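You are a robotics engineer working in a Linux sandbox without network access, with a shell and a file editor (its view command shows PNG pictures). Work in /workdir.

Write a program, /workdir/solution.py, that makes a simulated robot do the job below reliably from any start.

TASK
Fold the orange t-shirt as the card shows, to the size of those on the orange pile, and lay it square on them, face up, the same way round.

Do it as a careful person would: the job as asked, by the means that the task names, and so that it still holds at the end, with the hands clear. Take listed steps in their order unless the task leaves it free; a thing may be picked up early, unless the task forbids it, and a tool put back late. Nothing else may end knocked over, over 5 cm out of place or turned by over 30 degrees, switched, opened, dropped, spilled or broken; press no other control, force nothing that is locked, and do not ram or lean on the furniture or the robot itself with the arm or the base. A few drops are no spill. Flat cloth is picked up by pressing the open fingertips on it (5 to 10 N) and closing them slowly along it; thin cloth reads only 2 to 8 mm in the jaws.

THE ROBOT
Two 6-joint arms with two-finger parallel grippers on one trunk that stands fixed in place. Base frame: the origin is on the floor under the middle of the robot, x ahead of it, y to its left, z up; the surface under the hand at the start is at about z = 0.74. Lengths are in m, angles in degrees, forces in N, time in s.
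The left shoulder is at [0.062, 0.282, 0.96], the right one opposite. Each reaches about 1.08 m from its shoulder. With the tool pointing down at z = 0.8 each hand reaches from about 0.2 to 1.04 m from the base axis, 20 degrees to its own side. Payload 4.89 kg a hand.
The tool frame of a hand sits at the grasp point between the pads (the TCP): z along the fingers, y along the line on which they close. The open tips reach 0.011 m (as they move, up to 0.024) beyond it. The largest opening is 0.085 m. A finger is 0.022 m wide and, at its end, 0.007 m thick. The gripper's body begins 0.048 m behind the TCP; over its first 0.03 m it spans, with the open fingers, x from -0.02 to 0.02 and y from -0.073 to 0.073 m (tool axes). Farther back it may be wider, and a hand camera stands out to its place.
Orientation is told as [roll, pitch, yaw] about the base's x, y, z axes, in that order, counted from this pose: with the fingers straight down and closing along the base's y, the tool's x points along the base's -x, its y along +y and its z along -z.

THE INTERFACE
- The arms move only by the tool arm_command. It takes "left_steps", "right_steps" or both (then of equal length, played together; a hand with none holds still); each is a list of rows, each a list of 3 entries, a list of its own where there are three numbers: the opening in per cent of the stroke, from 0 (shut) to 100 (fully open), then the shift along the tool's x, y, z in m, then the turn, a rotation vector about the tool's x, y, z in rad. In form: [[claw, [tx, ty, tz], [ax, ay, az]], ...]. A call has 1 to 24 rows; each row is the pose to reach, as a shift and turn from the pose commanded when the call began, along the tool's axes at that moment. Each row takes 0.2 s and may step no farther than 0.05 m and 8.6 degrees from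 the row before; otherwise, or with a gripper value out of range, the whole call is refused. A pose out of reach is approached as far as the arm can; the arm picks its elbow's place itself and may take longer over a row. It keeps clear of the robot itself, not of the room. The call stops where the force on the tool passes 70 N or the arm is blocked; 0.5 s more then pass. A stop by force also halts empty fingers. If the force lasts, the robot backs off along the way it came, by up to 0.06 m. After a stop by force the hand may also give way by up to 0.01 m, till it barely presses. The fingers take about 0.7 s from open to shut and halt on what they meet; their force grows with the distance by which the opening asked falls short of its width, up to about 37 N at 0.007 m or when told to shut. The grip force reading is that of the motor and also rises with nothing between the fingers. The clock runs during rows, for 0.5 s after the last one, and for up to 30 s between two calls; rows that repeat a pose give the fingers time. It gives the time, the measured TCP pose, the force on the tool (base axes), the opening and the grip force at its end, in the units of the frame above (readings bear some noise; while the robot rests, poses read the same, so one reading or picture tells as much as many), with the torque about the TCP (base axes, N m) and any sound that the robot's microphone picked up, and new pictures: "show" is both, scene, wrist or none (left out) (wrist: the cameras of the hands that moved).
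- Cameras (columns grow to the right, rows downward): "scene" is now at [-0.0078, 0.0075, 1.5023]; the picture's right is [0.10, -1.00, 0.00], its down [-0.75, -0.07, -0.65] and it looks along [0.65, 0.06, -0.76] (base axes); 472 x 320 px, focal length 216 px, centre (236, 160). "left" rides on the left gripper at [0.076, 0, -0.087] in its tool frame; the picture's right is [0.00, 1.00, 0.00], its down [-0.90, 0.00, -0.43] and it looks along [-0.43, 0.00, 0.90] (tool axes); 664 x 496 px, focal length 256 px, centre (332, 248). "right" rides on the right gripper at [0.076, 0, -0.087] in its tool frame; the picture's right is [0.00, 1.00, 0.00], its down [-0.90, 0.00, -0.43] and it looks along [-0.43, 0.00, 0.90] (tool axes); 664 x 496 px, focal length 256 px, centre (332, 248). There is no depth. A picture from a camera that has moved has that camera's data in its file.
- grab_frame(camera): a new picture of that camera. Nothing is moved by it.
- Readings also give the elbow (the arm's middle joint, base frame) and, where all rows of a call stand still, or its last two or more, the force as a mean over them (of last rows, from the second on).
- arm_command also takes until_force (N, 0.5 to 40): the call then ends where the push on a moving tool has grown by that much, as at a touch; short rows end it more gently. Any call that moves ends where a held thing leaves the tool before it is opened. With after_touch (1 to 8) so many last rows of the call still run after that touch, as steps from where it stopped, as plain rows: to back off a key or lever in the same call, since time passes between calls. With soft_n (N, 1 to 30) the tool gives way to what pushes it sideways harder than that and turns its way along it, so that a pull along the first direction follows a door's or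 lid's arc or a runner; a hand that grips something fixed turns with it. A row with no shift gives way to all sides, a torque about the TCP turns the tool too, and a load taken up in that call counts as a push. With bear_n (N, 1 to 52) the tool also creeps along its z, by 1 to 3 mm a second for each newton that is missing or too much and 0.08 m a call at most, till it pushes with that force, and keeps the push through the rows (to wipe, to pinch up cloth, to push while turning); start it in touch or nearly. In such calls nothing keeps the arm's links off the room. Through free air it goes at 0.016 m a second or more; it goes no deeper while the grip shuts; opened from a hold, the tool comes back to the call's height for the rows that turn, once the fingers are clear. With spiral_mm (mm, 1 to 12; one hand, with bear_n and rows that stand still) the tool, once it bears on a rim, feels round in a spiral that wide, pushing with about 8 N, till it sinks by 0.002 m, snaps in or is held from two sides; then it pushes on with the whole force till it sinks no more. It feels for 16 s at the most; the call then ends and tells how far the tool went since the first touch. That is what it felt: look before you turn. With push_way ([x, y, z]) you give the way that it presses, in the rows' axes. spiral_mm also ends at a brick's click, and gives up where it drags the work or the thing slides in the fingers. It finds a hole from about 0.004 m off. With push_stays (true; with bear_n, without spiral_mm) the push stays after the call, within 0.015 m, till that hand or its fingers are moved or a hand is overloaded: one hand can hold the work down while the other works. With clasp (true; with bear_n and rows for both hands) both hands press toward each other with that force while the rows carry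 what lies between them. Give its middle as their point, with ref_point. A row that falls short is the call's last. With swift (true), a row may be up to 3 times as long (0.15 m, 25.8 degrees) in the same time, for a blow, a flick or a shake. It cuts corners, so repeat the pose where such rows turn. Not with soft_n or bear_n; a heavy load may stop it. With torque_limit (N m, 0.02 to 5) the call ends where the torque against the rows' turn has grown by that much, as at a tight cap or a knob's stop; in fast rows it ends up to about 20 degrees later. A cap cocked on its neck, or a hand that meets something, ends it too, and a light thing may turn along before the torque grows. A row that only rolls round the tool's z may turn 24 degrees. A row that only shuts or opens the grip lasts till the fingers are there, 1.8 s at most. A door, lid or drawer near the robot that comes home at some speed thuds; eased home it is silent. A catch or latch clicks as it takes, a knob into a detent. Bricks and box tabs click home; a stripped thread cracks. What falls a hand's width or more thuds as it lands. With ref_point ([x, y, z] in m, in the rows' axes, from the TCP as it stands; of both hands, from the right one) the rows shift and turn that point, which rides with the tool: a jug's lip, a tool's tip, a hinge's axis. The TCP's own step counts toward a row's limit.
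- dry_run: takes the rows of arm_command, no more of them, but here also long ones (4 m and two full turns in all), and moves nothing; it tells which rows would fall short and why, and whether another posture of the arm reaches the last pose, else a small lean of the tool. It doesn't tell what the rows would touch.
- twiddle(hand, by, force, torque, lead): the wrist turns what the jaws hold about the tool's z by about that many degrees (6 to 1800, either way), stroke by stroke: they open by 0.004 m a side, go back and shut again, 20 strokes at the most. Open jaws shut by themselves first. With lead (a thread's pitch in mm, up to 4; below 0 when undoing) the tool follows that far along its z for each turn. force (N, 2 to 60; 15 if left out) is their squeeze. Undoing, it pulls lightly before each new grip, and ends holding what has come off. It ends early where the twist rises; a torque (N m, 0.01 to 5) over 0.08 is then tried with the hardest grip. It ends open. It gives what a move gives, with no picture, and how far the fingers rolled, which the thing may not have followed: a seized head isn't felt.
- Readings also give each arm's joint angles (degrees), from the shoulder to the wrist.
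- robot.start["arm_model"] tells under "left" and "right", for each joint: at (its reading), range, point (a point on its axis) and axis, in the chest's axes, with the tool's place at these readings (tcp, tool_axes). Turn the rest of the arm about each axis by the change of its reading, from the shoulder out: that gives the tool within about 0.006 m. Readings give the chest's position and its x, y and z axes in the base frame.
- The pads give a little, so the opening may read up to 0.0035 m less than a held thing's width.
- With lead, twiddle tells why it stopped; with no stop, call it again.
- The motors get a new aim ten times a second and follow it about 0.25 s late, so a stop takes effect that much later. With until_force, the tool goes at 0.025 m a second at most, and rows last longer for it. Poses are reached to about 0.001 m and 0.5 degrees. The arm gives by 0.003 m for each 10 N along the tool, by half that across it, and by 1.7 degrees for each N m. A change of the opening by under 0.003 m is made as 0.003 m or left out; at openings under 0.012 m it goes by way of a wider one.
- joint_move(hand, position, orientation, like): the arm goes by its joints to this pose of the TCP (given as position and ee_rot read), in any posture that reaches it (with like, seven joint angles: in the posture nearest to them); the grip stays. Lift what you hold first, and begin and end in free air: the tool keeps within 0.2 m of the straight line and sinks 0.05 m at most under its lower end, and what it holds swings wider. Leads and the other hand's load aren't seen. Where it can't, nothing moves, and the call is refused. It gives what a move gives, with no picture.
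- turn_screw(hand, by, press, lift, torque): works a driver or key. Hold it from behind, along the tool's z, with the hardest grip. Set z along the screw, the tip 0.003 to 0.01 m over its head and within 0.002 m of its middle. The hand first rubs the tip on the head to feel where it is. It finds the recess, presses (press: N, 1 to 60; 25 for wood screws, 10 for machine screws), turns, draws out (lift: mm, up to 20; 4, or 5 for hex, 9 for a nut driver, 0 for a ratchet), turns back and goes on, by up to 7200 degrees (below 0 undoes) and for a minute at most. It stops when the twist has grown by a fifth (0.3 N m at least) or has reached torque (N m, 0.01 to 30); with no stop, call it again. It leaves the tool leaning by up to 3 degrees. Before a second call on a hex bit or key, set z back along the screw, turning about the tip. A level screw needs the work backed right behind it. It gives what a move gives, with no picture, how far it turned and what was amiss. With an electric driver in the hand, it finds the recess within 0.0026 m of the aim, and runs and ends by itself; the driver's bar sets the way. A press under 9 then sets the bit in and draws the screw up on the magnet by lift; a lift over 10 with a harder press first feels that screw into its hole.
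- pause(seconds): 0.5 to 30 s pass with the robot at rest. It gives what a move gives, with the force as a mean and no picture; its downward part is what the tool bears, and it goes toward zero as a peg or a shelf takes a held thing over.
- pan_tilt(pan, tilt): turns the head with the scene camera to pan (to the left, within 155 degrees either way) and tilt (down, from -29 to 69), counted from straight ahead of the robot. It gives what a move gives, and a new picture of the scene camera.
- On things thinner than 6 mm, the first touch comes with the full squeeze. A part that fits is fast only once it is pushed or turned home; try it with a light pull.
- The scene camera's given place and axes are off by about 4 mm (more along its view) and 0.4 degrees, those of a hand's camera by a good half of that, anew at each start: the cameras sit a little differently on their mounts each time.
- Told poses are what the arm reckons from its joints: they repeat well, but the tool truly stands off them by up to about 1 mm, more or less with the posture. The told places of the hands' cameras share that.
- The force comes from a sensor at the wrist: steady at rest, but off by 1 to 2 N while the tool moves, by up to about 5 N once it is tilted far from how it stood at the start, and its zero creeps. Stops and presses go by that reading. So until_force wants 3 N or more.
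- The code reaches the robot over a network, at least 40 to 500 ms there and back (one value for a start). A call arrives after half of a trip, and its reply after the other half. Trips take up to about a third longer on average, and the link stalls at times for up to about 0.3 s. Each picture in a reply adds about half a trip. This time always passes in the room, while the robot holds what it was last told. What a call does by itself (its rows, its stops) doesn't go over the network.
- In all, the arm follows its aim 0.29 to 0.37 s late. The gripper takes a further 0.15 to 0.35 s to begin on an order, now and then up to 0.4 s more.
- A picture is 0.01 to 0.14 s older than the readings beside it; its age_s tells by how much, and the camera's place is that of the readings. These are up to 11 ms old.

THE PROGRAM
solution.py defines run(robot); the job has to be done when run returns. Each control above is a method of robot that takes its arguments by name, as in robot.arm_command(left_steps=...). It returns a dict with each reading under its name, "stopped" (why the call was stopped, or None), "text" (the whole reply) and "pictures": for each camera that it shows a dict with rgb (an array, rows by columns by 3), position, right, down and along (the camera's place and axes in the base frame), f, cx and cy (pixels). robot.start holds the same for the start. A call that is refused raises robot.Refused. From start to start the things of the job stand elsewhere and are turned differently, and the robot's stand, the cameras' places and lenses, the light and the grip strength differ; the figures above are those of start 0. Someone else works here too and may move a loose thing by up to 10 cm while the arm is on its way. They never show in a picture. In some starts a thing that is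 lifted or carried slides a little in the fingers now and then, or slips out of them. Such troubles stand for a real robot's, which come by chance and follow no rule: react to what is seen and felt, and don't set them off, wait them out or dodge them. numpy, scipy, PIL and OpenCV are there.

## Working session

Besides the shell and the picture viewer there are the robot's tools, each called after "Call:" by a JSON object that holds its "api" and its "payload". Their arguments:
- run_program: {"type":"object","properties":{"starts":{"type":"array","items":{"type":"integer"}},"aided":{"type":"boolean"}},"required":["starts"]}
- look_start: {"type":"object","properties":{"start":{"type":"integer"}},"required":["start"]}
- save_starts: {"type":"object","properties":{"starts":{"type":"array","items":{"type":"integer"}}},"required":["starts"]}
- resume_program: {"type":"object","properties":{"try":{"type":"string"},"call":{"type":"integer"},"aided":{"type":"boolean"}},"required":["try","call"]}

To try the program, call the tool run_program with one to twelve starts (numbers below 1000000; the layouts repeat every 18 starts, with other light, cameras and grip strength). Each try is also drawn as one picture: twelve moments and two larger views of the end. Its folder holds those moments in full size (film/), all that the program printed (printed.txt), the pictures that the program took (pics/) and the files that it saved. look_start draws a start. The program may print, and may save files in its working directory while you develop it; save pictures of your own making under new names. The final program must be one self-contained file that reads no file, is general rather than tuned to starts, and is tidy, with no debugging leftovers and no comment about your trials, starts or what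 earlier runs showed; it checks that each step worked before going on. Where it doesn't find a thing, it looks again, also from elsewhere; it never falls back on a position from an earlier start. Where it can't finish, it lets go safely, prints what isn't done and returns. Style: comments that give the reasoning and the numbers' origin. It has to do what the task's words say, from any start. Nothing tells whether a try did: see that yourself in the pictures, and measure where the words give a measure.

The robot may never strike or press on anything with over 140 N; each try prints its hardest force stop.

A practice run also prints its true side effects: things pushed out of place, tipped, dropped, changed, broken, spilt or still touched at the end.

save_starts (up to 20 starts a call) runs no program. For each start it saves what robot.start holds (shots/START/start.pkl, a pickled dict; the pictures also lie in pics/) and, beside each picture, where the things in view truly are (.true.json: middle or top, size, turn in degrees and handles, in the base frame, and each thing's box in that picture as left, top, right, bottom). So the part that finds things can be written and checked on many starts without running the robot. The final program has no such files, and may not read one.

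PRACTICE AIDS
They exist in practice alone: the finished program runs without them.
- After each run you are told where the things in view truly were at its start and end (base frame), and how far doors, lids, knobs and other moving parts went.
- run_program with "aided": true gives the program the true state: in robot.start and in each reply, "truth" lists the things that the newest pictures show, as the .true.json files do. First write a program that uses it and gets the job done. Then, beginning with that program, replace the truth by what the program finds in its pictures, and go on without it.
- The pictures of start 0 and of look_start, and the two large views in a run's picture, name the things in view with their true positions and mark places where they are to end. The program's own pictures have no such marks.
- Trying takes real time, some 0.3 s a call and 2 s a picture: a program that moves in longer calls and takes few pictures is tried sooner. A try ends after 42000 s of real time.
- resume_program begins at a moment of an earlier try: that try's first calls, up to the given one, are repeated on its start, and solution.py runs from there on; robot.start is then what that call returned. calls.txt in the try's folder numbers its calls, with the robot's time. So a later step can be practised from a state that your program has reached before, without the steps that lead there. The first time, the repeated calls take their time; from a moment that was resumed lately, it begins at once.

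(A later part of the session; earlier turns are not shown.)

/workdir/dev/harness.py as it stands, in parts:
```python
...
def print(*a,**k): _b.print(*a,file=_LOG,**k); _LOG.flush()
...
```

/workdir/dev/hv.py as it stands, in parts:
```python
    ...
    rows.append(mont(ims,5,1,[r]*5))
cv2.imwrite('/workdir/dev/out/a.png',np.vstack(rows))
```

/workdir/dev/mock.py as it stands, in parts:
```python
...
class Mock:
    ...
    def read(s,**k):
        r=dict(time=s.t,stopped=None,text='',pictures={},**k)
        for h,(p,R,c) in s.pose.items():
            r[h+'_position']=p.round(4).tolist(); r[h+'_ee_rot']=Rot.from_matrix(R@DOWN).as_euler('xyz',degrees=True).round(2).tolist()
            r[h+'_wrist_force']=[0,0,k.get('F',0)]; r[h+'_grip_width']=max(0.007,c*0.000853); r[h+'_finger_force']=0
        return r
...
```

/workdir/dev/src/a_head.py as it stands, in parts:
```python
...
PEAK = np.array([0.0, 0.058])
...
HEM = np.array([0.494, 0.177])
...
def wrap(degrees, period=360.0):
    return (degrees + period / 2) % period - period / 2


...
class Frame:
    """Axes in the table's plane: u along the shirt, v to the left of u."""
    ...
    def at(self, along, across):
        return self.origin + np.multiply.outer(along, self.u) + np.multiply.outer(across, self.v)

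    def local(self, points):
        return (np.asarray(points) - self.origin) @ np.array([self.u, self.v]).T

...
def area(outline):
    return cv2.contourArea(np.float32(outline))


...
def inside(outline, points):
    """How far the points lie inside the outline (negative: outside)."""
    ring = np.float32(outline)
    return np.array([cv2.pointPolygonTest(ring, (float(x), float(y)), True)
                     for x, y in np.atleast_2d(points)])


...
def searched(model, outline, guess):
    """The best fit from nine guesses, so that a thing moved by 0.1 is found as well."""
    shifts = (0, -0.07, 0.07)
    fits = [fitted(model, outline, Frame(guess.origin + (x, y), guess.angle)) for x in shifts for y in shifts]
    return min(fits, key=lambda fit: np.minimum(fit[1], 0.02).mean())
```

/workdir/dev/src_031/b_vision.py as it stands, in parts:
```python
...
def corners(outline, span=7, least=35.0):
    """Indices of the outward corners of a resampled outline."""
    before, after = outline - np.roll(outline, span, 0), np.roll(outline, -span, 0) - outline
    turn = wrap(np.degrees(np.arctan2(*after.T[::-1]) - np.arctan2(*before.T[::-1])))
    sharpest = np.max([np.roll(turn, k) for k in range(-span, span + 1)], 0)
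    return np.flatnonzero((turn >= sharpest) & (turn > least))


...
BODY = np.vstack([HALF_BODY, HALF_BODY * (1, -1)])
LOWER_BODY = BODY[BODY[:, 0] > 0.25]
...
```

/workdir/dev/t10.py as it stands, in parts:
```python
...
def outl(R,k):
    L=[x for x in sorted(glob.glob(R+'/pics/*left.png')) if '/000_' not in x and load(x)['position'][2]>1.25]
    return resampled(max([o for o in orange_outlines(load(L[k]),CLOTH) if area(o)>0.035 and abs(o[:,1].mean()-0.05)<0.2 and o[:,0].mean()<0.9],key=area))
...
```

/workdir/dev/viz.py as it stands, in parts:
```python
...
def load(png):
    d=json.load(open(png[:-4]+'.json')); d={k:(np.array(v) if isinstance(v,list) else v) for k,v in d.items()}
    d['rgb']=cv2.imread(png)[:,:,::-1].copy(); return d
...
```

```bash
cd /workdir/dev; sed -n 285,335p src/d_job.py; cat src/b_vision.py
```

```text
        held = (0.146, 0.223)       # where the sleeves' tops come to lie as the shoulder line sags
        hang = HEM[0] - held[0] + 0.03
        # It is laid 0.07 nearer than its place: that drags the hem end smooth.
        self.frame = Frame((self.place.origin[0] - 0.07, min(self.place.origin[1] - 0.02, 0.03)), ASKEW)

        def holding(hand, along, height, pitch):
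            axes = about(Z, ASKEW) @ about(Y, -pitch) @ down(15 * SIDE[hand])
            point = flat(self.frame.at(along, SIDE[hand] * held[1]), TABLE + height)
            axes = reaching(hand, point + 0.009 * axes[:, 2], axes)
            return point - 0.015 * axes[:, 2], axes

        # The finger tips stay short of the table's far edge, behind which a board stands.
        out = (self.far - 0.015 - self.frame.at(0, -held[1])[0]) / self.frame.u[0]
        arms.go({hand: [arms.raised(hand, 0.05), holding(hand, 0.32, 0.30, 35),
                        holding(hand, out, hang + 0.065, 60), (), (), ()] for hand in HANDS})
        self.lay({hand: [holding(hand, out - 0.055, hang, 60), holding(hand, held[0] + 0.14, 0.15, 45),
                         holding(hand, held[0] + 0.03, 0.05, 35), holding(hand, held[0], 0.025, 30)]
                  for hand in HANDS}, 0.035)
        arms.set_opening(HANDS, 40)
        arms.move({hand: [holding(hand, held[0] - 0.02, 0.07, 25), holding(hand, held[0], 0.14, 15)] for hand in HANDS})

    def spread(self):
        """The shoulders, which sagged between the hands, now lie folded over on the back. Lift the
        shirt by its hem until they fall open, and draw it away from the robot into its place."""
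        arms, now = self.arms, self.frame
        held, across, crease, top = HEM[0] - 0.011, 0.160, 0.142, 0.335
        spots = {hand: now.at(held, SIDE[hand] * across) for hand in HANDS}
        self.pinch({hand: (spot, leaned(hand, spot, down(now.angle)), -now.u) for hand, spot in spots.items()},
                   32, least=0.0015, creep=0.002)

        def holding(hand, frame, along, height, pitch=None):
            point = frame.at(along, SIDE[hand] * (across - 0.004))      # a little slack between the hands
            axes = down(frame.angle)
            axes = leaned(hand, point, axes) if pitch is None else about(flat(frame.v), -pitch) @ axes
            return tips_at(point, axes, height), axes

        arms.go({hand: [holding(hand, now, held - 0.02, 0.06), holding(hand, now, crease + 0.20, 0.24, 25),
                        holding(hand, now, crease - 0.09, top, 25), (), (), ()] for hand in HANDS})
        self.frame = self.place
        self.lay({hand: [holding(hand, now, crease + 0.14, top - 0.05, 25), holding(hand, self.place, 0.36, 0.14, 28),
                         holding(hand, self.place, held - 0.04, 0.035), holding(hand, self.place, held, 0.010)]
                  for hand in HANDS}, 0.03)
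        arms.set_opening(HANDS, 40)
        arms.move({hand: [arms.raised(hand, 0.05)] for hand in HANDS}, step=0.025)

    # ---- step 2: sides in

    def parts_out(self, side):
        """Where each hand has to pinch what still lies out on this side (1: left, -1: right):
        the right hand the cuff, the left one the corner of the hem."""
        frame, spots = self.frame, {}
# ------------------------------------------------------------------ vision

ORANGE = 0.42   # halfway between the warmth of the cloth and that of the table


def onto(pic, pixels, z):
    """Where the rays through these pixels (column, row) meet the height z."""
    pixels = np.asarray(pixels, float) + 0.5
    rays = (np.array(pic["along"])
            + np.outer((pixels[:, 0] - pic["cx"]) / pic["f"], pic["right"])
            + np.outer((pixels[:, 1] - pic["cy"]) / pic["f"], pic["down"]))
    eye = np.array(pic["position"])
    reach = (z - eye[2]) / np.minimum(rays[:, 2], -0.05)
    return eye[:2] + rays[:, :2] * reach[:, None]


def colours_at(pic, points, z):
    """The colours in which the picture shows a grid of points at this height; black beyond its border."""
    rays = np.dstack([points, np.full(points.shape[:2], z)]) - pic["position"]
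    scale = pic["f"] / np.maximum(rays @ pic["along"], 1e-3)
    columns, rows = pic["cx"] + scale * (rays @ pic["right"]), pic["cy"] + scale * (rays @ pic["down"])
    return np.float32(cv2.remap(pic["rgb"], np.float32(columns - 0.5), np.float32(rows - 0.5), cv2.INTER_LINEAR))


def grid(low, high, step):
    return np.stack(np.meshgrid(*(np.arange(a, b, step) for a, b in zip(low, high)), indexing="ij"), -1)


def warmth(rgb):
    """(red - blue) / red: about 0.78 on the cloth and 0.05 on the table, in any light."""
    rgb = np.float32(rgb)
    return (rgb[..., 0] - rgb[..., 2]) / np.maximum(rgb[..., 0], 60.0)


def orange_outlines(pic, z):
    """Outlines of the orange things, taken to lie at this height. They are cut out
    of a threefold enlargement, which puts an edge to a third of a pixel."""
    rgb = cv2.GaussianBlur(np.float32(pic["rgb"]), (0, 0), 0.6)
    rgb = cv2.resize(rgb, None, fx=3, fy=3, interpolation=cv2.INTER_LINEAR)
    mask = np.uint8((warmth(rgb) > ORANGE) & (rgb[..., 1] < 0.85 * rgb[..., 0]))
    mask = cv2.morphologyEx(mask, cv2.MORPH_OPEN, np.ones((3, 3), np.uint8))
    outlines = []
    for ring in cv2.findContours(mask, cv2.RETR_EXTERNAL, cv2.CHAIN_APPROX_NONE)[0]:
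        if cv2.contourArea(ring) < 400:
            continue
        within = cv2.drawContours(np.zeros_like(mask), [ring], 0, 1, -1) & mask
        colour = np.median(rgb[within > 0], axis=0)
        # Wood passes the cut too, but as a whole it is paler or darker than the cloth.
        if warmth(colour) > 0.62 and colour[0] - colour[2] > 70:
            smooth = cv2.blur(np.float32(np.tile(ring[:, 0], (3, 1))), (1, 5))
            outlines.append(onto(pic, (smooth[len(ring):2 * len(ring):2] + 0.5) / 3 - 0.5, z))
    return outlines


def print_on(pic, outline, z):
    """The points, one for each 4 by 4 mm, at which the print shows within the outline."""
    points = grid(outline.min(0), outline.max(0), 0.004)
    ink = points[warmth(colours_at(pic, points, z)) < ORANGE]
    return ink[inside(outline, ink) > 0.006]


def agreement(pic, outline, spot, bounds):
    """The share of the table round this spot, within bounds, that is cloth or bare just as the outline has it.
    The black fingers don't count, nor does a band in which raised edges seem to shift."""
    points = grid(np.maximum(spot - 0.11, bounds[0]), np.minimum(spot + 0.11, bounds[1]), 0.007)
    colours = colours_at(pic, points, CLOTH + 0.004).reshape(-1, 3)
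    depth = inside(outline, points.reshape(-1, 2))
    counts = (abs(depth) > 0.015) & (colours[:, 0] > 75)
    return np.mean((warmth(colours) > ORANGE)[counts] == (depth > 0)[counts])


def table_edges(pic):
    """x of the white table's near and far edge and y of its left edge; or None."""
    points = grid((0.33, -0.3), (1.10, 0.75), 0.002)
    xs, ys, darkest = points[:, 0, 0], points[0, :, 1], colours_at(pic, points, TABLE).min(-1)
    # White is bright in all three colours; floor, green table and cloth are not.
    white = darkest > 0.72 * np.percentile(darkest, 85)
    ahead = np.flatnonzero(white.mean(1) > 0.15)
    if len(ahead) < 200:    # less than 0.4 deep
        return None
    across = np.flatnonzero(white[ahead[0]:ahead[-1]].mean(0) > 0.5)
    return xs[ahead[0]] - 0.001, xs[ahead[-1]] + 0.001, ys[across[-1]] + 0.001


def card_edge(pic, far):
    """y of the card's left edge. Its paper is as white as the table, so it is found by its
    small orange drawings: they stand 0.1 high, the first one 0.058 from that edge."""
    return max((d[:, 1].mean() + 0.058 for d in orange_outlines(pic, TABLE + 0.105)
                if 0.0008 < area(d) < 0.009 and far - 0.22 < d[:, 0].mean() < far and d[:, 1].max() < 0),
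               default=-np.inf)


def corners(outline, span=7, least=35.0):
    """Indices of the outward corners of a resampled outline."""
    before, after = outline - np.roll(outline, span, 0), np.roll(outline, -span, 0) - outline
    turn = wrap(np.degrees(np.arctan2(*after.T[::-1]) - np.arctan2(*before.T[::-1])))
    sharpest = np.max([np.roll(turn, k) for k in range(-span, span + 1)], 0)
    return np.flatnonzero((turn >= sharpest) & (turn > least))


def shoulder_lines(outline):
    """The two edges from the collar's peaks to the sleeves' tips, or None.

    They are the only pair of nearly straight edges of that length which run between
    outward corners and start a neck's width apart. Each comes as points 2 mm apart,
    from the peak outward; going round anticlockwise, the first leads to the collar.
    """
    n, marks = len(outline), corners(outline)
    runs = []
    for i in marks:
        for j in marks:
            chord, arc = np.linalg.norm(outline[j] - outline[i]), (j - i) % n * 0.002
            if abs(chord - SHOULDER_LINE) < 0.035 and arc < 1.08 * chord:
                runs.append((i, j, abs(chord - SHOULDER_LINE) + arc - chord))
    pairs = [(e + f, i, j, k, m) for i, j, e in runs for k, m, f in runs
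             if 0.03 < (k - j) % n * 0.002 < 0.20
             and 0.03 < np.linalg.norm(outline[k] - outline[j]) < 0.14]
    if not pairs:
        return None
    _, i, j, k, m = min(pairs)
    return (outline[(j - np.arange((j - i) % n + 1)) % n],
            outline[(k + np.arange((m - k) % n + 1)) % n])


def between(a, b):
    return np.linspace(a, b, int(np.linalg.norm(np.subtract(b, a)) / 0.006) + 2)


# The edges of the flat shirt that show however the sleeves lie: hem, lower sides, shoulders.
HALF_BODY = np.vstack([between((HEM[0], 0), HEM), between(HEM, (0.26, HEM[1])), between(PEAK, SEAM)])
BODY = np.vstack([HALF_BODY, HALF_BODY * (1, -1)])
LOWER_BODY = BODY[BODY[:, 0] > 0.25]


def strip_in(outline, angle):
    """The frame of the shirt with its sides folded in, from its hem and its two sides; or None."""
    frame, length, width = boxed(outline, angle)
    if abs(length - HEM[0]) > 0.04 or width > 0.28:
        return None
    for _ in range(3):
        along, across = frame.local(outline).T
        middle = (along > 0.1) & (along < 0.44)
        slope, offset = np.mean([np.polyfit(along[keep], across[keep], 1)
                                 for keep in (middle & (across > 0), middle & (across < 0))], 0)
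        hem = np.median(along[(along > 0.4) & (abs(across) < 0.07)])
        frame = Frame(frame.at(hem - HEM[0], offset), frame.angle + np.degrees(slope))
    return frame
```

```bash
cd /workdir/dev; cat src/c_arms.py; cat t10.py; cat t11.py; ls /workdir; ls /workdir/tries | tail -40
```

```text
# -------------------------------------------------------------------- arms

def stretch(hand, position, axes):
    """Distance from shoulder to wrist that this pose asks for; the arm has 0.817 m.

    The links are those of the robot's arm model: the first axis stands at
    (0.06, +-0.42, 0.96), the wrist lies 0.134 m inward of the arm's plane, and its
    last two links are 0.100 and 0.242 m long.
    """
    wrist = position - 0.242 * axes[:, 2] - (0.06, 0.42 * SIDE[hand], 0.96)
    swing = np.arctan2(wrist[1], wrist[0]) + SIDE[hand] * np.arcsin(0.134 / np.hypot(*wrist[:2]))
    ahead = np.array([np.cos(swing), np.sin(swing), 0.0])
    joint = wrist - 0.100 * unit(np.cross(axes[:, 2], np.cross(Z, ahead)))
    return float(np.hypot(joint @ ahead, joint[2]))


def tips_at(point, axes, lift=0.0):
    """TCP for finger tips over this point, their lowest corner `lift` above the table."""
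    corner = 0.011 * abs(axes[2, 0]) + 0.007 * abs(axes[2, 1])
    return flat(point, TABLE + lift + corner) - TIP * axes[:, 2]


def leaned(hand, point, axes, most=30):
    """These axes, leaned about the closing line just as far as the reach calls for.
    Leaning about that line keeps both finger tips at one height."""
    tries = [about(axes[:, 1], a) @ axes for a in sorted(range(-most, most + 1, 2), key=abs)]
    needs = [stretch(hand, tips_at(point, a, 0.03), a) for a in tries]
    return next((a for a, need in zip(tries, needs) if need < 0.803), tries[int(np.argmin(needs))])


def reaching(hand, tips, axes):
    """These axes, turned away from the shoulder just as far as the reach calls for."""
    out = unit(flat(tips - (0.06, 0.42 * SIDE[hand], 0)))
    # The arm is longest with the fingers 21 degrees below level, turned a little inward.
    best = about(Z, -8 * SIDE[hand]) @ unit(out - 0.38 * Z)
    most = np.degrees(np.arccos(axes[:, 2] @ best))
    tries = [about(np.cross(axes[:, 2], best), a) @ axes for a in np.arange(0, most, 2)]
    return next((a for a in tries if stretch(hand, tips - TIP * a[:, 2], a) < 0.810), tries[-1])


def aloft(hand, position):
    """The point near this one from which a hand can cross the card and the pile.
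    The right hand has to keep back and right while it is under the left arm's elbow."""
    x, y, z = position
    if hand == "right":
        return np.array([min(x, 0.70), min(y, -0.06), max(z, 0.94)])
    return np.array([min(x, 0.81), y, max(z, 0.90)])


def closing_along(direction, near_yaw):
    """Fingers down and closing along this direction, in the nearer of the two ways."""
    return down(near_yaw + wrap(heading(direction) - 90 - near_yaw, 180))


class Arms:
    """Moves the hands to poses given in the base frame, as (position, axes, opening).
    `trail` holds the rows that they have gone through since they were shut."""

    def __init__(self, robot):
        self.robot, self.reply = robot, robot.start
        self.aim = {hand: (*self.pose(hand), 100.0) for hand in HANDS}
        self.pressed, self.trail = set(), []

    def pose(self, hand):
        turn = Rotation.from_euler("xyz", self.reply[hand + "_ee_rot"], degrees=True)
        return np.array(self.reply[hand + "_position"]), turn.as_matrix() @ down()

    def width(self, hand):
        return self.reply[hand + "_grip_width"]

    def holds(self, hand, least=EMPTY):
        return self.aim[hand][2] == 0 and self.width(hand) > least

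    def force(self, hand):
        return np.array(self.reply[hand + "_wrist_force"])

    def unloaded(self, hand):
        """The measured pose, less what a load bends the arm: 0.15 mm for each newton
        across the tool and twice that along it."""
        position, axes = self.pose(hand)
        force = self.force(hand)
        if np.linalg.norm(force) > 3:
            position = position - 0.00015 * (force + axes[:, 2] * (force @ axes[:, 2]))
        return position, axes

    def rows(self, hand, path):
        origin, base, _ = self.aim[hand]
        return [[float(opening), (base.T @ (position - origin)).tolist(),
                 Rotation.from_matrix(base.T @ axes).as_rotvec().tolist()]
                for position, axes, opening in path]

    def plan(self, goals, step):
        """Cut the way through each hand's goals into rows within a row's limits.
        What a goal leaves out (or gives as None) stays as it is."""
        paths = {hand: [self.aim[hand]] for hand in goals}
        for stage in zip(*goals.values()):
            legs, count = {}, 1
            for hand, goal in zip(goals, stage):
                old = paths[hand][-1]
                new = [o if g is None else g for o, g in zip(old, (*goal, None, None, None))]
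                shift = np.array(new[0]) - old[0]
                turn = Rotation.from_matrix(old[1].T @ new[1]).as_rotvec()
                legs[hand] = old, shift, turn, new[2] - old[2]
                count = max(count, np.linalg.norm(shift) / step, np.degrees(np.linalg.norm(turn)) / 8.0)
            count = int(np.ceil(count - 1e-6))
            for hand, (old, shift, turn, grip) in legs.items():
                paths[hand] += [(old[0] + shift * t, old[1] @ Rotation.from_rotvec(turn * t).as_matrix(),
                                 old[2] + grip * t) for t in np.arange(1, count + 1) / count]
        return {hand: path[1:] for hand, path in paths.items()}

    def move(self, goals, step=0.045, **options):
        """Play the goals of one hand or both together. Tells whether they got there."""
        paths = self.plan(goals, step)
        for first in range(0, len(next(iter(paths.values()))), 24):
            parts = {hand: path[first:first + 24] for hand, path in paths.items()}
            self.reply = self.robot.arm_command(
                **{hand + "_steps": self.rows(hand, part) for hand, part in parts.items()}, **options)
            cut_short = bool(self.reply["stopped"]) or "out of reach" in self.reply["text"]
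            self.extend_trail(parts, cut_short, pressing="bear_n" in options)
            worst = 0.0
            for hand, part in parts.items():
                position, axes, opening = part[-1]
                reached, turned = self.unloaded(hand)
                if "bear_n" in options:     # the tool sets its own depth
                    position = position + axes[:, 2] * ((reached - position) @ axes[:, 2])
                miss = np.linalg.norm(reached - position)
                # After a press the robot's aim is known only to some 5 mm, until the hand is free again.
                touching = "bear_n" in options or np.linalg.norm(self.force(hand)) > 4
                astray = cut_short or miss > 0.005 or hand in self.pressed and not touching
                self.pressed = self.pressed | {hand} if touching else self.pressed - {hand}
                self.aim[hand] = (reached, turned, opening) if astray else (position, axes, opening)
                worst = max(worst, miss)
            if self.reply["stopped"] or worst > 0.015:
                return False
        return True

    def extend_trail(self, parts, cut_short, pressing):
        if pressing or any(part[-1][2] > 0 for part in parts.values()):
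            self.trail = []
            return
        rows = [dict(zip(parts, poses)) for poses in zip(*parts.values())]
        gaps = [sum(np.linalg.norm(row[hand][0] - self.pose(hand)[0]) for hand in row) for row in rows]
        self.trail += rows[:np.argmin(gaps)] if cut_short else rows

    def retrace(self):
        if self.trail:
            self.move({hand: [row.get(hand, ()) for row in self.trail[::-1]] for hand in self.trail[-1]})

    def go(self, goals, step=0.045, **options):
        """The same for moves that have to arrive. What ran into something is not tried again."""
        if self.move(goals, step, **options):
            return
        stopped = self.reply["stopped"]
        if not stopped:
            raise Mishap("a hand could not reach")
        raise Slip("the cloth slipped from a hand") if "left the tool" in stopped else Trouble(stopped)

    def set_opening(self, hands, opening):
        self.move({hand: [(None, None, opening)] for hand in hands})

    def raised(self, hand, by):
        return (self.aim[hand][0] + by * Z,)

    def picture(self, hand):
        return self.robot.grab_frame(camera=hand)["pictures"][hand]


import glob,numpy as np
from viz import load
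exec(''.join(open(f).read() for f in sorted(glob.glob('src/*.py'))))
np.set_printoptions(precision=3,suppress=True,linewidth=200)
def outl(R,k):
    L=[x for x in sorted(glob.glob(R+'/pics/*left.png')) if '/000_' not in x and load(x)['position'][2]>1.25]
    return resampled(max([o for o in orange_outlines(load(L[k]),CLOTH) if area(o)>0.035 and abs(o[:,1].mean()-0.05)<0.2 and o[:,0].mean()<0.9],key=area))
def show(R,k,guess):
    o=outl(R,k); f,m=searched(BODY,o,guess)
    keys=[HEM,HEM*(1,-1),SLEEVE_TIP,SLEEVE_TIP*(1,-1),PEAK,PEAK*(1,-1)]
    marks=o[corners(o)]
    print(R.split('/')[-1],k,f.origin,'%.1f'%f.angle,'share %.2f'%np.mean(m<0.008),'inside',inside(o,[f.at(*c) for c in keys]),'near',[tuple(f.local(marks[np.argmin(np.linalg.norm(marks-f.at(*c),axis=1))]).round(2).tolist()) for c in keys[:4]])
    return f
G=Frame((0.446,0.0),21); G1=Frame((0.376,-0.01),21)
for n,k,g in ((2,1,G1),(2,2,G),(4,2,G),(3,3,G1),(4,3,G1)): show('/workdir/runs/031_start%d'%n,k,g)
for R in sorted(glob.glob('/workdir/runs/030_*'))[:6]: show(R,1,G1); show(R,2,G)
print('strict fit after the first fold')
for R in sorted(glob.glob('/workdir/runs/030_*')+glob.glob('/workdir/runs/029_*')):
    f,m=searched(BODY[BODY[:,1]>-0.09],outl(R,3),G); g,n=searched(BODY[BODY[:,1]>-0.09],outl(R,4),G); print('%.3f/%.3f'%(np.percentile(m,90),np.percentile(n,90)),end=' ')
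R='/workdir/runs/031_start11'; f,m=searched(BODY[BODY[:,1]>-0.09],outl(R,4),G); g,n=searched(BODY[BODY[:,1]>-0.09],outl(R,5),f); e=f.local(outl(R,5)); print('\n11:',np.percentile(n,90),f.local(g.origin),e[np.argmax(e[:,1])])
exec(open('t10.py').read().split('def show')[0])
class J(Job):
    def __init__(s): pass
G=Frame((0.446,0.0),21); G1=Frame((0.376,-0.01),21)
def st(R,k,g):
    j=J(); j.shirt=outl(R,k); j.frame=g; return j
for n,k,g in ((2,1,G1),(2,2,G),(4,2,G),(3,3,G1)):
    j=st('/workdir/runs/031_start%d'%n,k,g); print(n,k,j.stray_corner())
for R in sorted(glob.glob('/workdir/runs/030_*')+glob.glob('/workdir/runs/029_*')):
    j=st(R,1,G1); s=j.stray_corner(); ok=j.locate(LOWER_BODY); j2=st(R,1,G1); j2.locate(LOWER_BODY)
    o=outl(R,5); f=strip_in(o,0); a,b=f.local(o).T
    print(R[-3:],s,ok,'%.4f'%np.linalg.norm(j.frame.at(.494,0)-j2.frame.at(.494,0)),'hem width %.3f'%sum(abs(np.median(b[(abs(a-.464)<.015)&(b*k>0)])) for k in (1,-1)))
o=outl('/workdir/runs/031_start12',6); f=strip_in(o,0); a,b=f.local(o).T; print(f.origin,f.angle,[np.median(b[(abs(a-.464)<.015)&(b*k>0)]) for k in (1,-1)], f.local(o[corners(o)]))
dev
pics
runs
shots
solution.py
start0ls: cannot access '/workdir/tries': No such file or directory
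```

```bash
cd /workdir/dev; cat > t12.py <<'EOF'
exec(open('t10.py').read().split('def show')[0])
G=Frame((0.446,0.0),21); G1=Frame((0.376,-0.01),21)
def n_views(R): return len([x for x in sorted(glob.glob(R+'/pics/*left.png')) if '/000_' not in x and load(x)['position'][2]>1.25])
import cv2
tiles=[]
for R in ['031_start2','031_start3','031_start4','033_start2','033_start3','033_start4','033_start14']:
    R='/workdir/runs/'+R; g=G1
    for k in range(1,min(n_views(R),5)):
        try: o=outl(R,k)
        except Exception as e: print(R,k,'none'); continue
        f,m=searched(BODY,o,g); f2,m2=searched(LOWER_BODY,o,g)
        marks=o[corners(o)]
        keys=[HEM,HEM*(1,-1),PEAK,PEAK*(1,-1)]
        print(R[-10:],k,'area %.3f'%area(o),f.origin,'%.1f'%f.angle,'share %.2f'%np.mean(m<0.008),'lower90 %.3f'%np.percentile(m2,90),'%.1f'%f2.angle,f2.origin,'in',inside(o,[f.at(*c) for c in keys]),[tuple(f.local(marks[np.argmin(np.linalg.norm(marks-f.at(*c),axis=1))]).round(2).tolist()) for c in keys[:2]])
        im=np.full((300,300,3),255,np.uint8)
        px=lambda p: np.int32(np.c_[(0.45-np.atleast_2d(p)[:,1])*330,(1.1-np.atleast_2d(p)[:,0])*330])
        cv2.fillPoly(im,[px(o)],(60,150,255))
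        for p in px(f.at(*BODY.T)): cv2.circle(im,tuple(p.tolist()),1,(255,0,0),-1)
        cv2.putText(im,R[-11:]+' %d'%k,(2,295),0,0.45,(0,0,0)); tiles.append(im)
        if np.mean(m<0.008)>0.3: g=f
while len(tiles)%6: tiles.append(np.full((300,300,3),255,np.uint8))
cv2.imwrite('out/a.png',np.vstack([np.hstack(tiles[i:i+6]) for i in range(0,len(tiles),6)]))
EOF
python t12.py
```

```text
031_start2 1 area 0.121 [0.413 0.013] 23.1 share 0.74 lower90 0.003 23.2 [0.413 0.013] in [-0.002 -0.004 -0.155 -0.184] [(0.49, 0.18), (0.49, -0.18)]
031_start2 2 area 0.167 [0.447 0.018] 21.0 share 0.80 lower90 0.005 21.2 [0.446 0.016] in [-0.014 -0.002 -0.019 -0.041] [(0.49, 0.16), (0.5, -0.17)]
031_start2 3 area 0.168 [0.447 0.013] 21.1 share 0.71 lower90 0.008 21.4 [0.447 0.011] in [-0.014 -0.012 -0.021 -0.039] [(0.5, 0.16), (0.5, -0.16)]
031_start2 4 area 0.168 [0.453 0.02 ] 19.9 share 0.74 lower90 0.006 20.2 [0.453 0.018] in [-0.011 -0.007 -0.018 -0.031] [(0.5, 0.16), (0.5, -0.17)]
031_start3 1 area 0.095 [ 0.419 -0.194] 35.8 share 0.46 lower90 0.043 35.9 [ 0.419 -0.194] in [-0.056 -0.047 -0.14  -0.178] [(0.49, 0.12), (0.49, -0.13)]
031_start3 2 area 0.138 [ 0.398 -0.006] 21.3 share 0.79 lower90 0.002 21.3 [ 0.397 -0.006] in [-0.004 -0.003 -0.134 -0.134] [(0.49, 0.18), (0.49, -0.18)]
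031_start3 3 area 0.086 [ 0.403 -0.234] 48.8 share 0.22 lower90 0.038 44.7 [ 0.37  -0.217] in [-0.     0.01  -0.235 -0.178] [(0.49, 0.22), (0.53, -0.2)]
031_start3 4 area 0.086 [ 0.409 -0.237] 49.5 share 0.23 lower90 0.038 44.6 [ 0.37  -0.217] in [ 0.     0.009 -0.232 -0.174] [(0.5, 0.22), (0.53, -0.2)]
031_start4 1 area 0.137 [ 0.384 -0.008] 20.8 share 0.79 lower90 0.002 20.8 [ 0.384 -0.008] in [-0.004 -0.004 -0.135 -0.138] [(0.49, 0.18), (0.49, -0.17)]
031_start4 2 area 0.139 [0.419 0.041] 17.2 share 0.45 lower90 0.057 -18.8 [0.285 0.257] in [-0.011 -0.2   -0.006 -0.006] [(0.49, 0.17), (0.42, 0.03)]
031_start4 3 area 0.147 [0.425 0.012] 20.9 share 0.79 lower90 0.003 20.9 [0.425 0.012] in [-0.003 -0.006 -0.119 -0.123] [(0.5, 0.17), (0.49, -0.17)]
031_start4 4 area 0.153 [0.446 0.019] 20.6 share 0.79 lower90 0.003 20.6 [0.446 0.018] in [-0.006 -0.005 -0.102 -0.105] [(0.5, 0.17), (0.49, -0.17)]
033_start2 1 area 0.122 [0.417 0.01 ] 23.9 share 0.74 lower90 0.003 24.0 [0.418 0.009] in [-0.002 -0.003 -0.154 -0.182] [(0.49, 0.18), (0.49, -0.18)]
033_start2 2 area 0.177 [0.447 0.024] 19.3 share 0.79 lower90 0.003 19.6 [0.447 0.022] in [-0.013 -0.005 -0.044 -0.019] [(0.49, 0.16), (0.5, -0.17)]
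033_start2 3 area 0.140 [0.453 0.026] 18.3 share 0.52 lower90 0.074 19.7 [0.456 0.017] in [-0.014 -0.083 -0.031 -0.013] [(0.49, 0.16), (0.5, -0.09)]
033_start2 4 area 0.098 [0.437 0.053] 24.8 share 0.44 lower90 0.152 20.1 [ 0.484 -0.055] in [-0.161 -0.007 -0.039 -0.018] [(0.51, 0.0), (0.49, -0.17)]
033_start3 1 area 0.138 [ 0.399 -0.003] 20.7 share 0.79 lower90 0.002 20.6 [ 0.399 -0.003] in [-0.004 -0.003 -0.132 -0.134] [(0.49, 0.18), (0.49, -0.18)]
033_start3 2 area 0.127 [ 0.4   -0.022] 22.6 share 0.51 lower90 0.035 22.0 [ 0.398 -0.018] in [-0.051 -0.006 -0.148 -0.137] [(0.26, 0.21), (0.49, -0.17)]
033_start3 3 area 0.113 [0.412 0.149] -2.4 share 0.57 lower90 0.019 -3.7 [0.413 0.159] in [-0.027 -0.005 -0.19  -0.148] [(0.37, 0.19), (0.49, -0.18)]
033_start3 4 area 0.135 [0.498 0.282] -20.6 share 0.67 lower90 0.010 -20.7 [0.498 0.283] in [ 0.023 -0.005 -0.162 -0.151] [(0.47, 0.19), (0.49, -0.17)]
033_start4 1 area 0.138 [ 0.387 -0.007] 21.7 share 0.79 lower90 0.002 21.7 [ 0.386 -0.007] in [-0.003 -0.003 -0.134 -0.135] [(0.49, 0.18), (0.49, -0.18)]
033_start4 2 area 0.140 [0.427 0.021] 21.7 share 0.32 lower90 0.089 9.6 [0.32  0.072] in [-0.026 -0.172 -0.013 -0.01 ] [(0.51, 0.14), (0.44, -0.01)]
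033_start4 3 area 0.139 [0.354 0.059] 12.3 share 0.33 lower90 0.082 7.8 [0.314 0.087] in [ 0.002 -0.14  -0.064 -0.059] [(0.54, 0.17), (0.5, 0.01)]
/workdir/runs/033_start14 1 none
/workdir/runs/033_start14 2 none
```

View /workdir/dev/out/a.png

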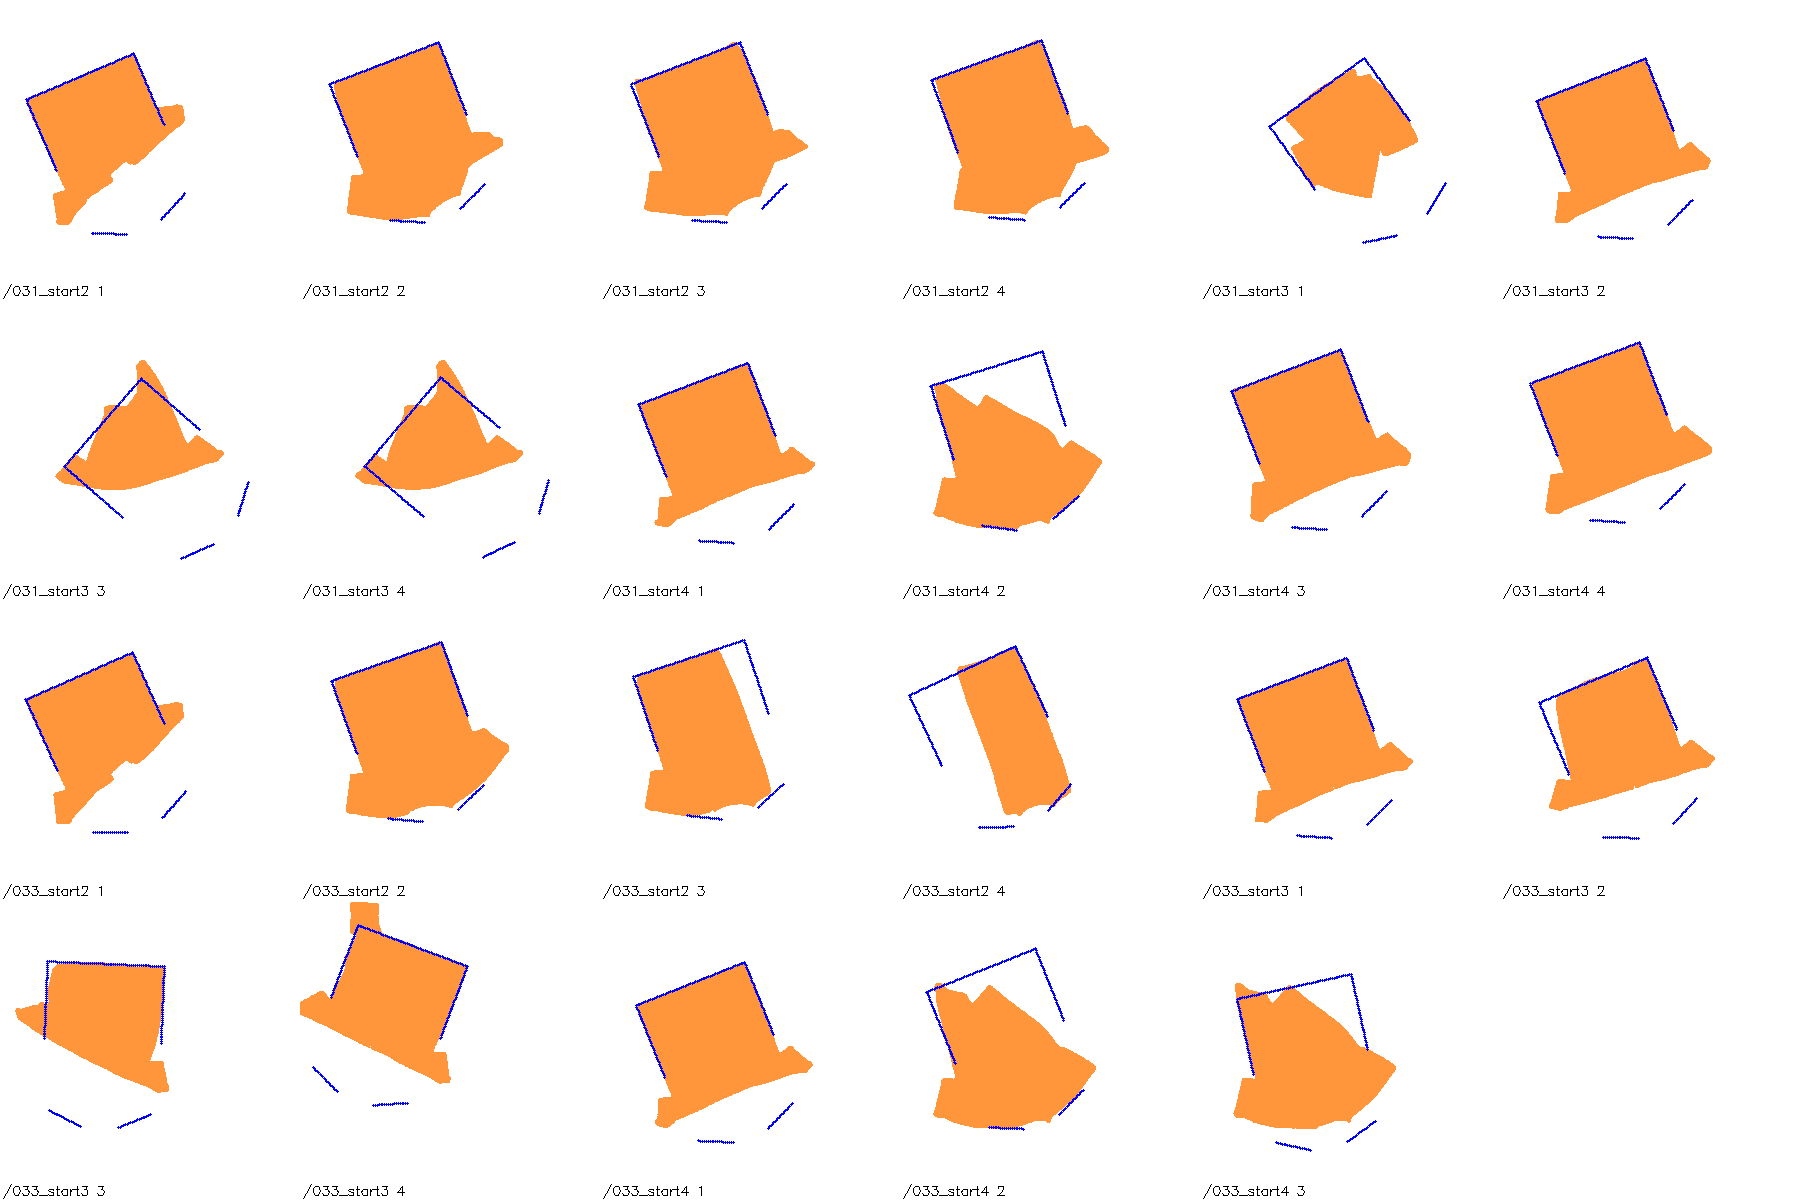

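```bash
cd /workdir/dev; cat > t13.py <<'EOF'
exec(open('t10.py').read().split('def show')[0])
G1=Frame((0.376,-0.01),21)
R='/workdir/runs/033_start3'
o=outl(R,2); f,m=searched(BODY,o,G1)
span=7
before, after = o - np.roll(o, span, 0), np.roll(o, -span, 0) - o
turn = wrap(np.degrees(np.arctan2(*after.T[::-1]) - np.arctan2(*before.T[::-1])))
e=f.local(o); i=np.argmin(np.linalg.norm(e-HEM,axis=1))
for k in range(i-20,i+21,2): print(k,e[k%len(o)],turn[k%len(o)].round(1))
print(f.local(o[corners(o)]))
L=[x for x in sorted(glob.glob(R+'/pics/*left.png')) if '/000_' not in x and load(x)['position'][2]>1.25]
import cv2
cv2.imwrite('out/a.png',np.hstack([cv2.imread(L[2]),cv2.imread(L[3])]))
EOF
python t13.py
```

```text
609 [0.492 0.099] -1.8
611 [0.491 0.103] 2.7
613 [0.491 0.107] 10.5
615 [0.49 0.11] 17.8
617 [0.489 0.114] 24.9
619 [0.487 0.118] 28.3
621 [0.485 0.121] 29.3
623 [0.482 0.124] 28.7
625 [0.479 0.127] 25.7
627 [0.476 0.129] 21.8
629 [0.472 0.131] 16.9
631 [0.468 0.132] 11.3
633 [0.465 0.133] 6.3
635 [0.461 0.134] 3.1
637 [0.457 0.135] 1.1
639 [0.453 0.136] 3.1
641 [0.449 0.137] 4.9
643 [0.445 0.138] 6.1
645 [0.441 0.139] 1.6
647 [0.437 0.14 ] -0.8
649 [0.433 0.14 ] -5.9
[[ 0.145  0.015]
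 [ 0.143  0.001]
 [ 0.12  -0.223]
 [ 0.135 -0.25 ]
 [ 0.213 -0.205]
 [ 0.493 -0.169]
 [ 0.498 -0.136]
 [ 0.256  0.213]
 [ 0.187  0.269]]
```

View /workdir/dev/out/a.png

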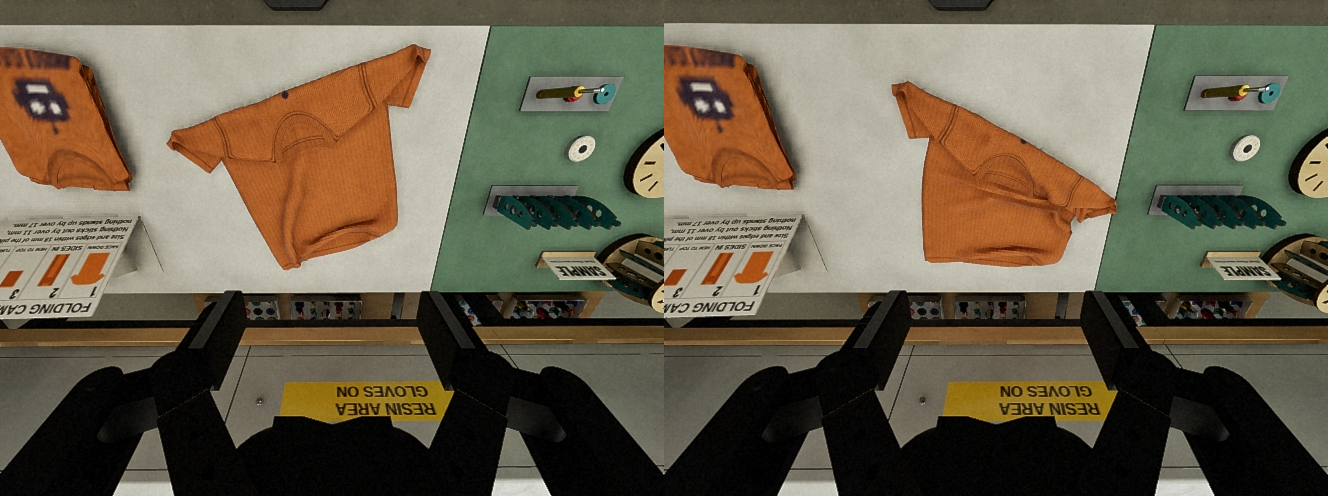

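```bash
cd /workdir/runs/033_start3; ls; tail -25 printed.txt | cut -c1-260; grep -n -i "stop" calls.txt | cut -c1-300 | head; cat ../../dev/m2.py | head -120
```

```text
calls.txt
film
film.png
log.txt
pics
printed.txt
solution.py
ERR Trouble('stopped in row 15 (left hand): the force on the tool passed its limit at 70 N (the readings are from after the stop); the commanded pose is now the measured one') ['face down', 'sides in', 'hem to top', 'turn over onto the pile']
from mock import *
import glob,sys
exec(''.join(open(f).read() for f in sorted(glob.glob('src/*.py'))+['harness.py',sys.argv[1]]))
import io,contextlib,builtins
T=np.array([PEAK,SEAM,SLEEVE_TIP,(0.21,0.217),(0.2,0.178),HEM]); T=np.vstack([T,T[::-1]*(1,-1),[[0.016,0]]])
def hook(name,after):
    old=getattr(Job,name)
    def new(self,*a,**k):
        r=old(self,*a,**k); after(self,*a); m.report('  %d %s'%(i,name)); return r
    setattr(Job,name,new)
def st(f,pts): m.f=f; m.pts=pts; m.shirt=f.at(*pts.T); m.ink=False
def cut(j,side):
    p=m.pts.copy(); p[p[:,1]*side>0.102,1]=0.102*side; st(m.f,p)
hook('face_down',lambda j: st(j.frame,np.c_[np.maximum(T[:,0],0.14),T[:,1]])); hook('spread',lambda j: st(j.frame,T)); hook('side_in',cut)
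hook('square_up',lambda j: st(j.square_place(),m.pts)); hook('hem_to_top',lambda j: st(m.f,np.array([[0,.105],[.24,.105],[.24,-.105],[0,-.105]])))
hook('take_pack',lambda j: None); hook('lay_on_pile',lambda j: None); hook('pat',lambda j: None)
_rep=Mock.report
def rep(s,tag):
    with contextlib.redirect_stdout(io.StringIO()) as o: _rep(s,tag)
    if o.getvalue().strip()!=tag.strip(): builtins.print(o.getvalue(),end='')
Mock.report=rep
P0=dict(P) if 'P' in globals() else None
for i in map(int,sys.argv[2:]):
    if P0: P.update(P0)
    m=Mock(i); run(m); m.report('  %d end'%i)
```

```bash
cd /workdir/runs/033_start3; tail -22 log.txt | cut -c1-250; tail -12 calls.txt | cut -c1-200; cat ../../dev/harness.py | head -80; cat ../../dev/e0.py; cat ../../dev/e10.py
```

```text
  File "solution.py", line 1088, in new
    try: return old(self,*a,**k)
                ~~~^^^^^^^^^^^^^
  File "solution.py", line 765, in spread
    self.pinch({hand: (spot, leaned(hand, spot, down(now.angle)), -now.u) for hand, spot in spots.items()},
    ~~~~~~~~~~^^^^^^^^^^^^^^^^^^^^^^^^^^^^^^^^^^^^^^^^^^^^^^^^^^^^^^^^^^^^^^^^^^^^^^^^^^^^^^^^^^^^^^^^^^^^^
               32, least=0.0015, creep=0.002)
               ^^^^^^^^^^^^^^^^^^^^^^^^^^^^^^
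  File "solution.py", line 627, in pinch
    self.approach({hand: (tips_at(point, axes, 0.04), axes, opening) for hand, (point, axes, _) in grips.items()})
    ~~~~~~~~~~~~~^^^^^^^^^^^^^^^^^^^^^^^^^^^^^^^^^^^^^^^^^^^^^^^^^^^^^^^^^^^^^^^^^^^^^^^^^^^^^^^^^^^^^^^^^^^^^^^^^
  File "solution.py", line 608, in approach
    arms.go({hand: [(aloft(hand, pose[0]), *pose[1:]), pose] for hand, pose in poses.items()}, show="wrist")
    ~~~~~~~^^^^^^^^^^^^^^^^^^^^^^^^^^^^^^^^^^^^^^^^^^^^^^^^^^^^^^^^^^^^^^^^^^^^^^^^^^^^^^^^^^^^^^^^^^^^^^^^^
  File "solution.py", line 442, in go
    raise Slip("the cloth slipped from a hand") if "left the tool" in stopped else Trouble(stopped)
<run_path>.Trouble: stopped in row 15 (left hand): the force on the tool passed its limit at 70 N (the readings are from after the stop); the commanded pose is now the measured one

#50 t110.8 real 2232 n1  | l [0.9713, 0.2633, 0.8223] [-0.2, -11.5, -20.7] F[1.1, 0.0, -0.4] w0.0388 g0 | r [0.8626, -0.0406, 0.8261] [-0.4, -3.7, -20.9] F[0.0, -0.3, 0.2] w0.0384 g0
#51 t111.9 real 2237 n2  | l [0.9723, 0.263, 0.8808] [0.1, -12.1, -20.7] F[-5.0, 0.8, -4.2] w0.0388 g0 | r [0.8629, -0.0407, 0.8859] [-0.4, -3.6, -20.9] F[0.9, 0.5, -0.7] w0.0384 g0
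#52 t115.5 real 2248 n14  | l [0.6495, 0.1297, 1.2203] [0.0, -1.2, 0.0] F[0.7, 0.3, -0.5] w0.0852 g0 | r [0.6078, -0.3849, 1.1012] [0.2, 0.0, 0.0] F[0.4, 0.4, 0.4] w0.0848 g0
   truth {'centre': [0.757, 0.189, 0.746], 'corners': [[0.773, 0.465, 0.742], [0.543, -0.001, 0.749], [0.896, -0.055, 0.742], [0.993, 0.266, 0.743]], 'top_z': 0.771, 'own_corners': [[0.962, 0.254, 0.742], [0.896, -0.055, 0.742], [0.561, 0.006, 0.757]
43 95.8 s arm_command
44 97.0 s arm_command
45 99.1 s arm_command
46 100.5 s arm_command
47 101.6 s arm_command
48 104.9 s arm_command
49 105.0 s grab_frame
50 109.3 s arm_command
51 110.8 s arm_command
52 111.9 s arm_command
53 115.5 s arm_command
54 115.5 s grab_frame


# ======================= development harness =======================
import time as _time, builtins as _b
_LOG=open('log.txt','w')
def print(*a,**k): _b.print(*a,file=_LOG,**k); _LOG.flush()
np.set_printoptions(precision=4, suppress=True, linewidth=170)
class Spy:
    def __init__(s, robot):
        s.r=robot; s.start=robot.start; s.Refused=robot.Refused; s.t0=_time.time(); s.cams=(); s.n=0
        if robot.start['time']>0: s.start=robot.pause(seconds=0.5)
    def truth(s,r):
        for t in r.get('truth') or []:
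            if t['name']=='orange t-shirt': print('   truth',{k:v for k,v in t.items() if k not in('name','box')})
    def arm_command(s, **kw):
        r=s.r.arm_command(**kw); s.n+=1
        hs=[h for h in HANDS if h+'_steps' in kw]
        print('#%d t%.1f real %.0f n%d %s'%(s.n,r['time'],_time.time()-s.t0,len(kw[hs[0]+'_steps']),{k:v for k,v in kw.items() if 'steps' not in k} or ''),
              *['| %s %s %s F%s w%.4f g%.0f'%(h[0],r[h+'_position'],r[h+'_ee_rot'],r[h+'_wrist_force'],r[h+'_grip_width'],r[h+'_finger_force']) for h in hs])
        extra=[l[:300] for l in r['text'].split('\n') if any(w in l for w in ('short','stopped','sound','heard','left the','slip','slid'))]
        if extra or r['stopped']: print('      >>',r['stopped'],extra)
        if s.cams and min(r[h+'_position'][2] for h in hs)<1.09 or s.cams and r[hs[0]+'_grip_width']<0.02:
            for c in s.cams:
                if c=='scene' or c in hs: s.r.grab_frame(camera=c); s.n+=1
        return r
    def grab_frame(s, **kw):
        r=s.r.grab_frame(**kw); s.n+=1
        if r['pictures'][kw['camera']]['position'][2]>1.05: s.truth(r)
        return r
    def __getattr__(s,k):
        s.n+=1
        return getattr(s.r,k)
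def begin(robot, cams=(), **known):
    spy=Spy(robot); spy.cams=cams; job=Job(spy)
    for h in HANDS:
        w=spy.start[h+'_grip_width']; job.arms.aim[h]=(*job.arms.unloaded(h), 0 if w<0.025 else min(100,w/0.0853*100))
    job.__dict__.update(known)
    return job
def run(robot):
    job=begin(robot)
    try:
        job.do()
    except Exception as e:
        import traceback; print(traceback.format_exc()); _b.print('ERR',repr(e))
V=[([0.5927, 0.248, 1.072, 0.6007, -0.3568, 0.9859], {'slip': ('face_down', 2, 0.6, ['right'])}), ([0.7236, 0.3466, 0.987, 0.6541, -0.2883, 0.9845], {'slip': ('spread', 2, 0.5, ['right'])}), ([0.6021, 0.186, 1.0504, 0.6297, -0.2762, 0.9893], {'slip': ('side_in1', 1, 0.62, ['right'])}), ([0.6916, 0.2834, 1.0287, 0.5644, -0.2418, 1.0794], {'slip': ('hem_to_top', 1, 0.3, ['right'])}), ([0.5679, 0.229, 0.9964, 0.633, -0.233, 1.0501], {'slip': ('spread', 1, 0.25, ['left'])}), ([0.5404, 0.1479, 0.9966, 0.5342, -0.2586, 1.0159], {'slip': ('spread', 2, 0.7, ['left'])}), ([0.658, 0.1457, 0.9966, 0.6157, -0.3962, 1.0866], {'slip': ('face_down', 1, 0.6, ['right'])}), ([0.571, 0.3777, 0.9969, 0.5384, -0.1556, 1.0118], {'slip': ('lay_on_pile', 4, 0.6, ['left'])})]
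F={}; CUR=[None,0,0]; COUNT={}
def _wrap(name):
    old=getattr(Job,name)
    def new(self,*a,**k):
        key=name+(str(a[0]) if name=='side_in' else ''); COUNT[key]=COUNT.get(key,0)+1; CUR[:]=[key,COUNT[key],0]
        print('note step',key,COUNT[key])
        if F.get('moved')==key and COUNT[key]==1:
            d=np.array([0.03,-0.06]); self.shirt=self.shirt+d; self.frame=Frame(self.frame.origin+d,self.frame.angle); print('note fault moved')
        if F.get('pile') and key=='lay_on_pile' and COUNT[key]==1:
            self.pile=Frame(self.pile.origin+F['pile'],self.pile.angle); print('note fault pile',F['pile'])
        try: return old(self,*a,**k)
        except Trouble as t: print('note mishap',type(t).__name__,t); raise
    setattr(Job,name,new)
for _n in ('face_down','spread','side_in','square_up','tug','hem_to_top','take_pack','lay_on_pile','pat','inspect'): _wrap(_n)
_cmd=Spy.arm_command
def cmd(s,**kw):
    hs=[h for h in HANDS if h+'_steps' in kw]; rows=kw[hs[0]+'_steps']
    if len(rows)>=5 and all(r[0]==0 for r in rows) and 'bear_n' not in kw:
        CUR[2]+=1; f=F.get('slip')
        if f and CUR[0]==f[0] and CUR[1]==1 and CUR[2]==f[1]:
            k=max(1,int(f[2]*len(rows))); print('note fault slip',f,k,len(rows))
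            _cmd(s,**{h+'_steps':kw[h+'_steps'][:k] for h in hs})
            _cmd(s,**{h+'_steps':[[45,[0,0,0],[0,0,0]]]*5 for h in f[3]})
            r=dict(_cmd(s,**{h+'_steps':[[0,[0,0,0],[0,0,0]]] for h in f[3]})); s.r.grab_frame(camera='scene')
            r['stopped']='stopped in row %d: the held thing left the tool'%k
            return r
    return _cmd(s,**kw)
Spy.arm_command=cmd
def run(robot):
    F.clear(); COUNT.clear()
    for key,v in V:
        if np.linalg.norm(np.subtract(key,list(robot.start['left_position'])+list(robot.start['right_position'])))<0.005: F.update(v); print('note variant',v)
    job=begin(robot)
    try:
        job.do()
    except Exception as e:
        import traceback; print(traceback.format_exc()); _b.print('ERR',repr(e),job.left_to_do)
        job.let_go(); job.overview(); job.arms.picture('left')
```

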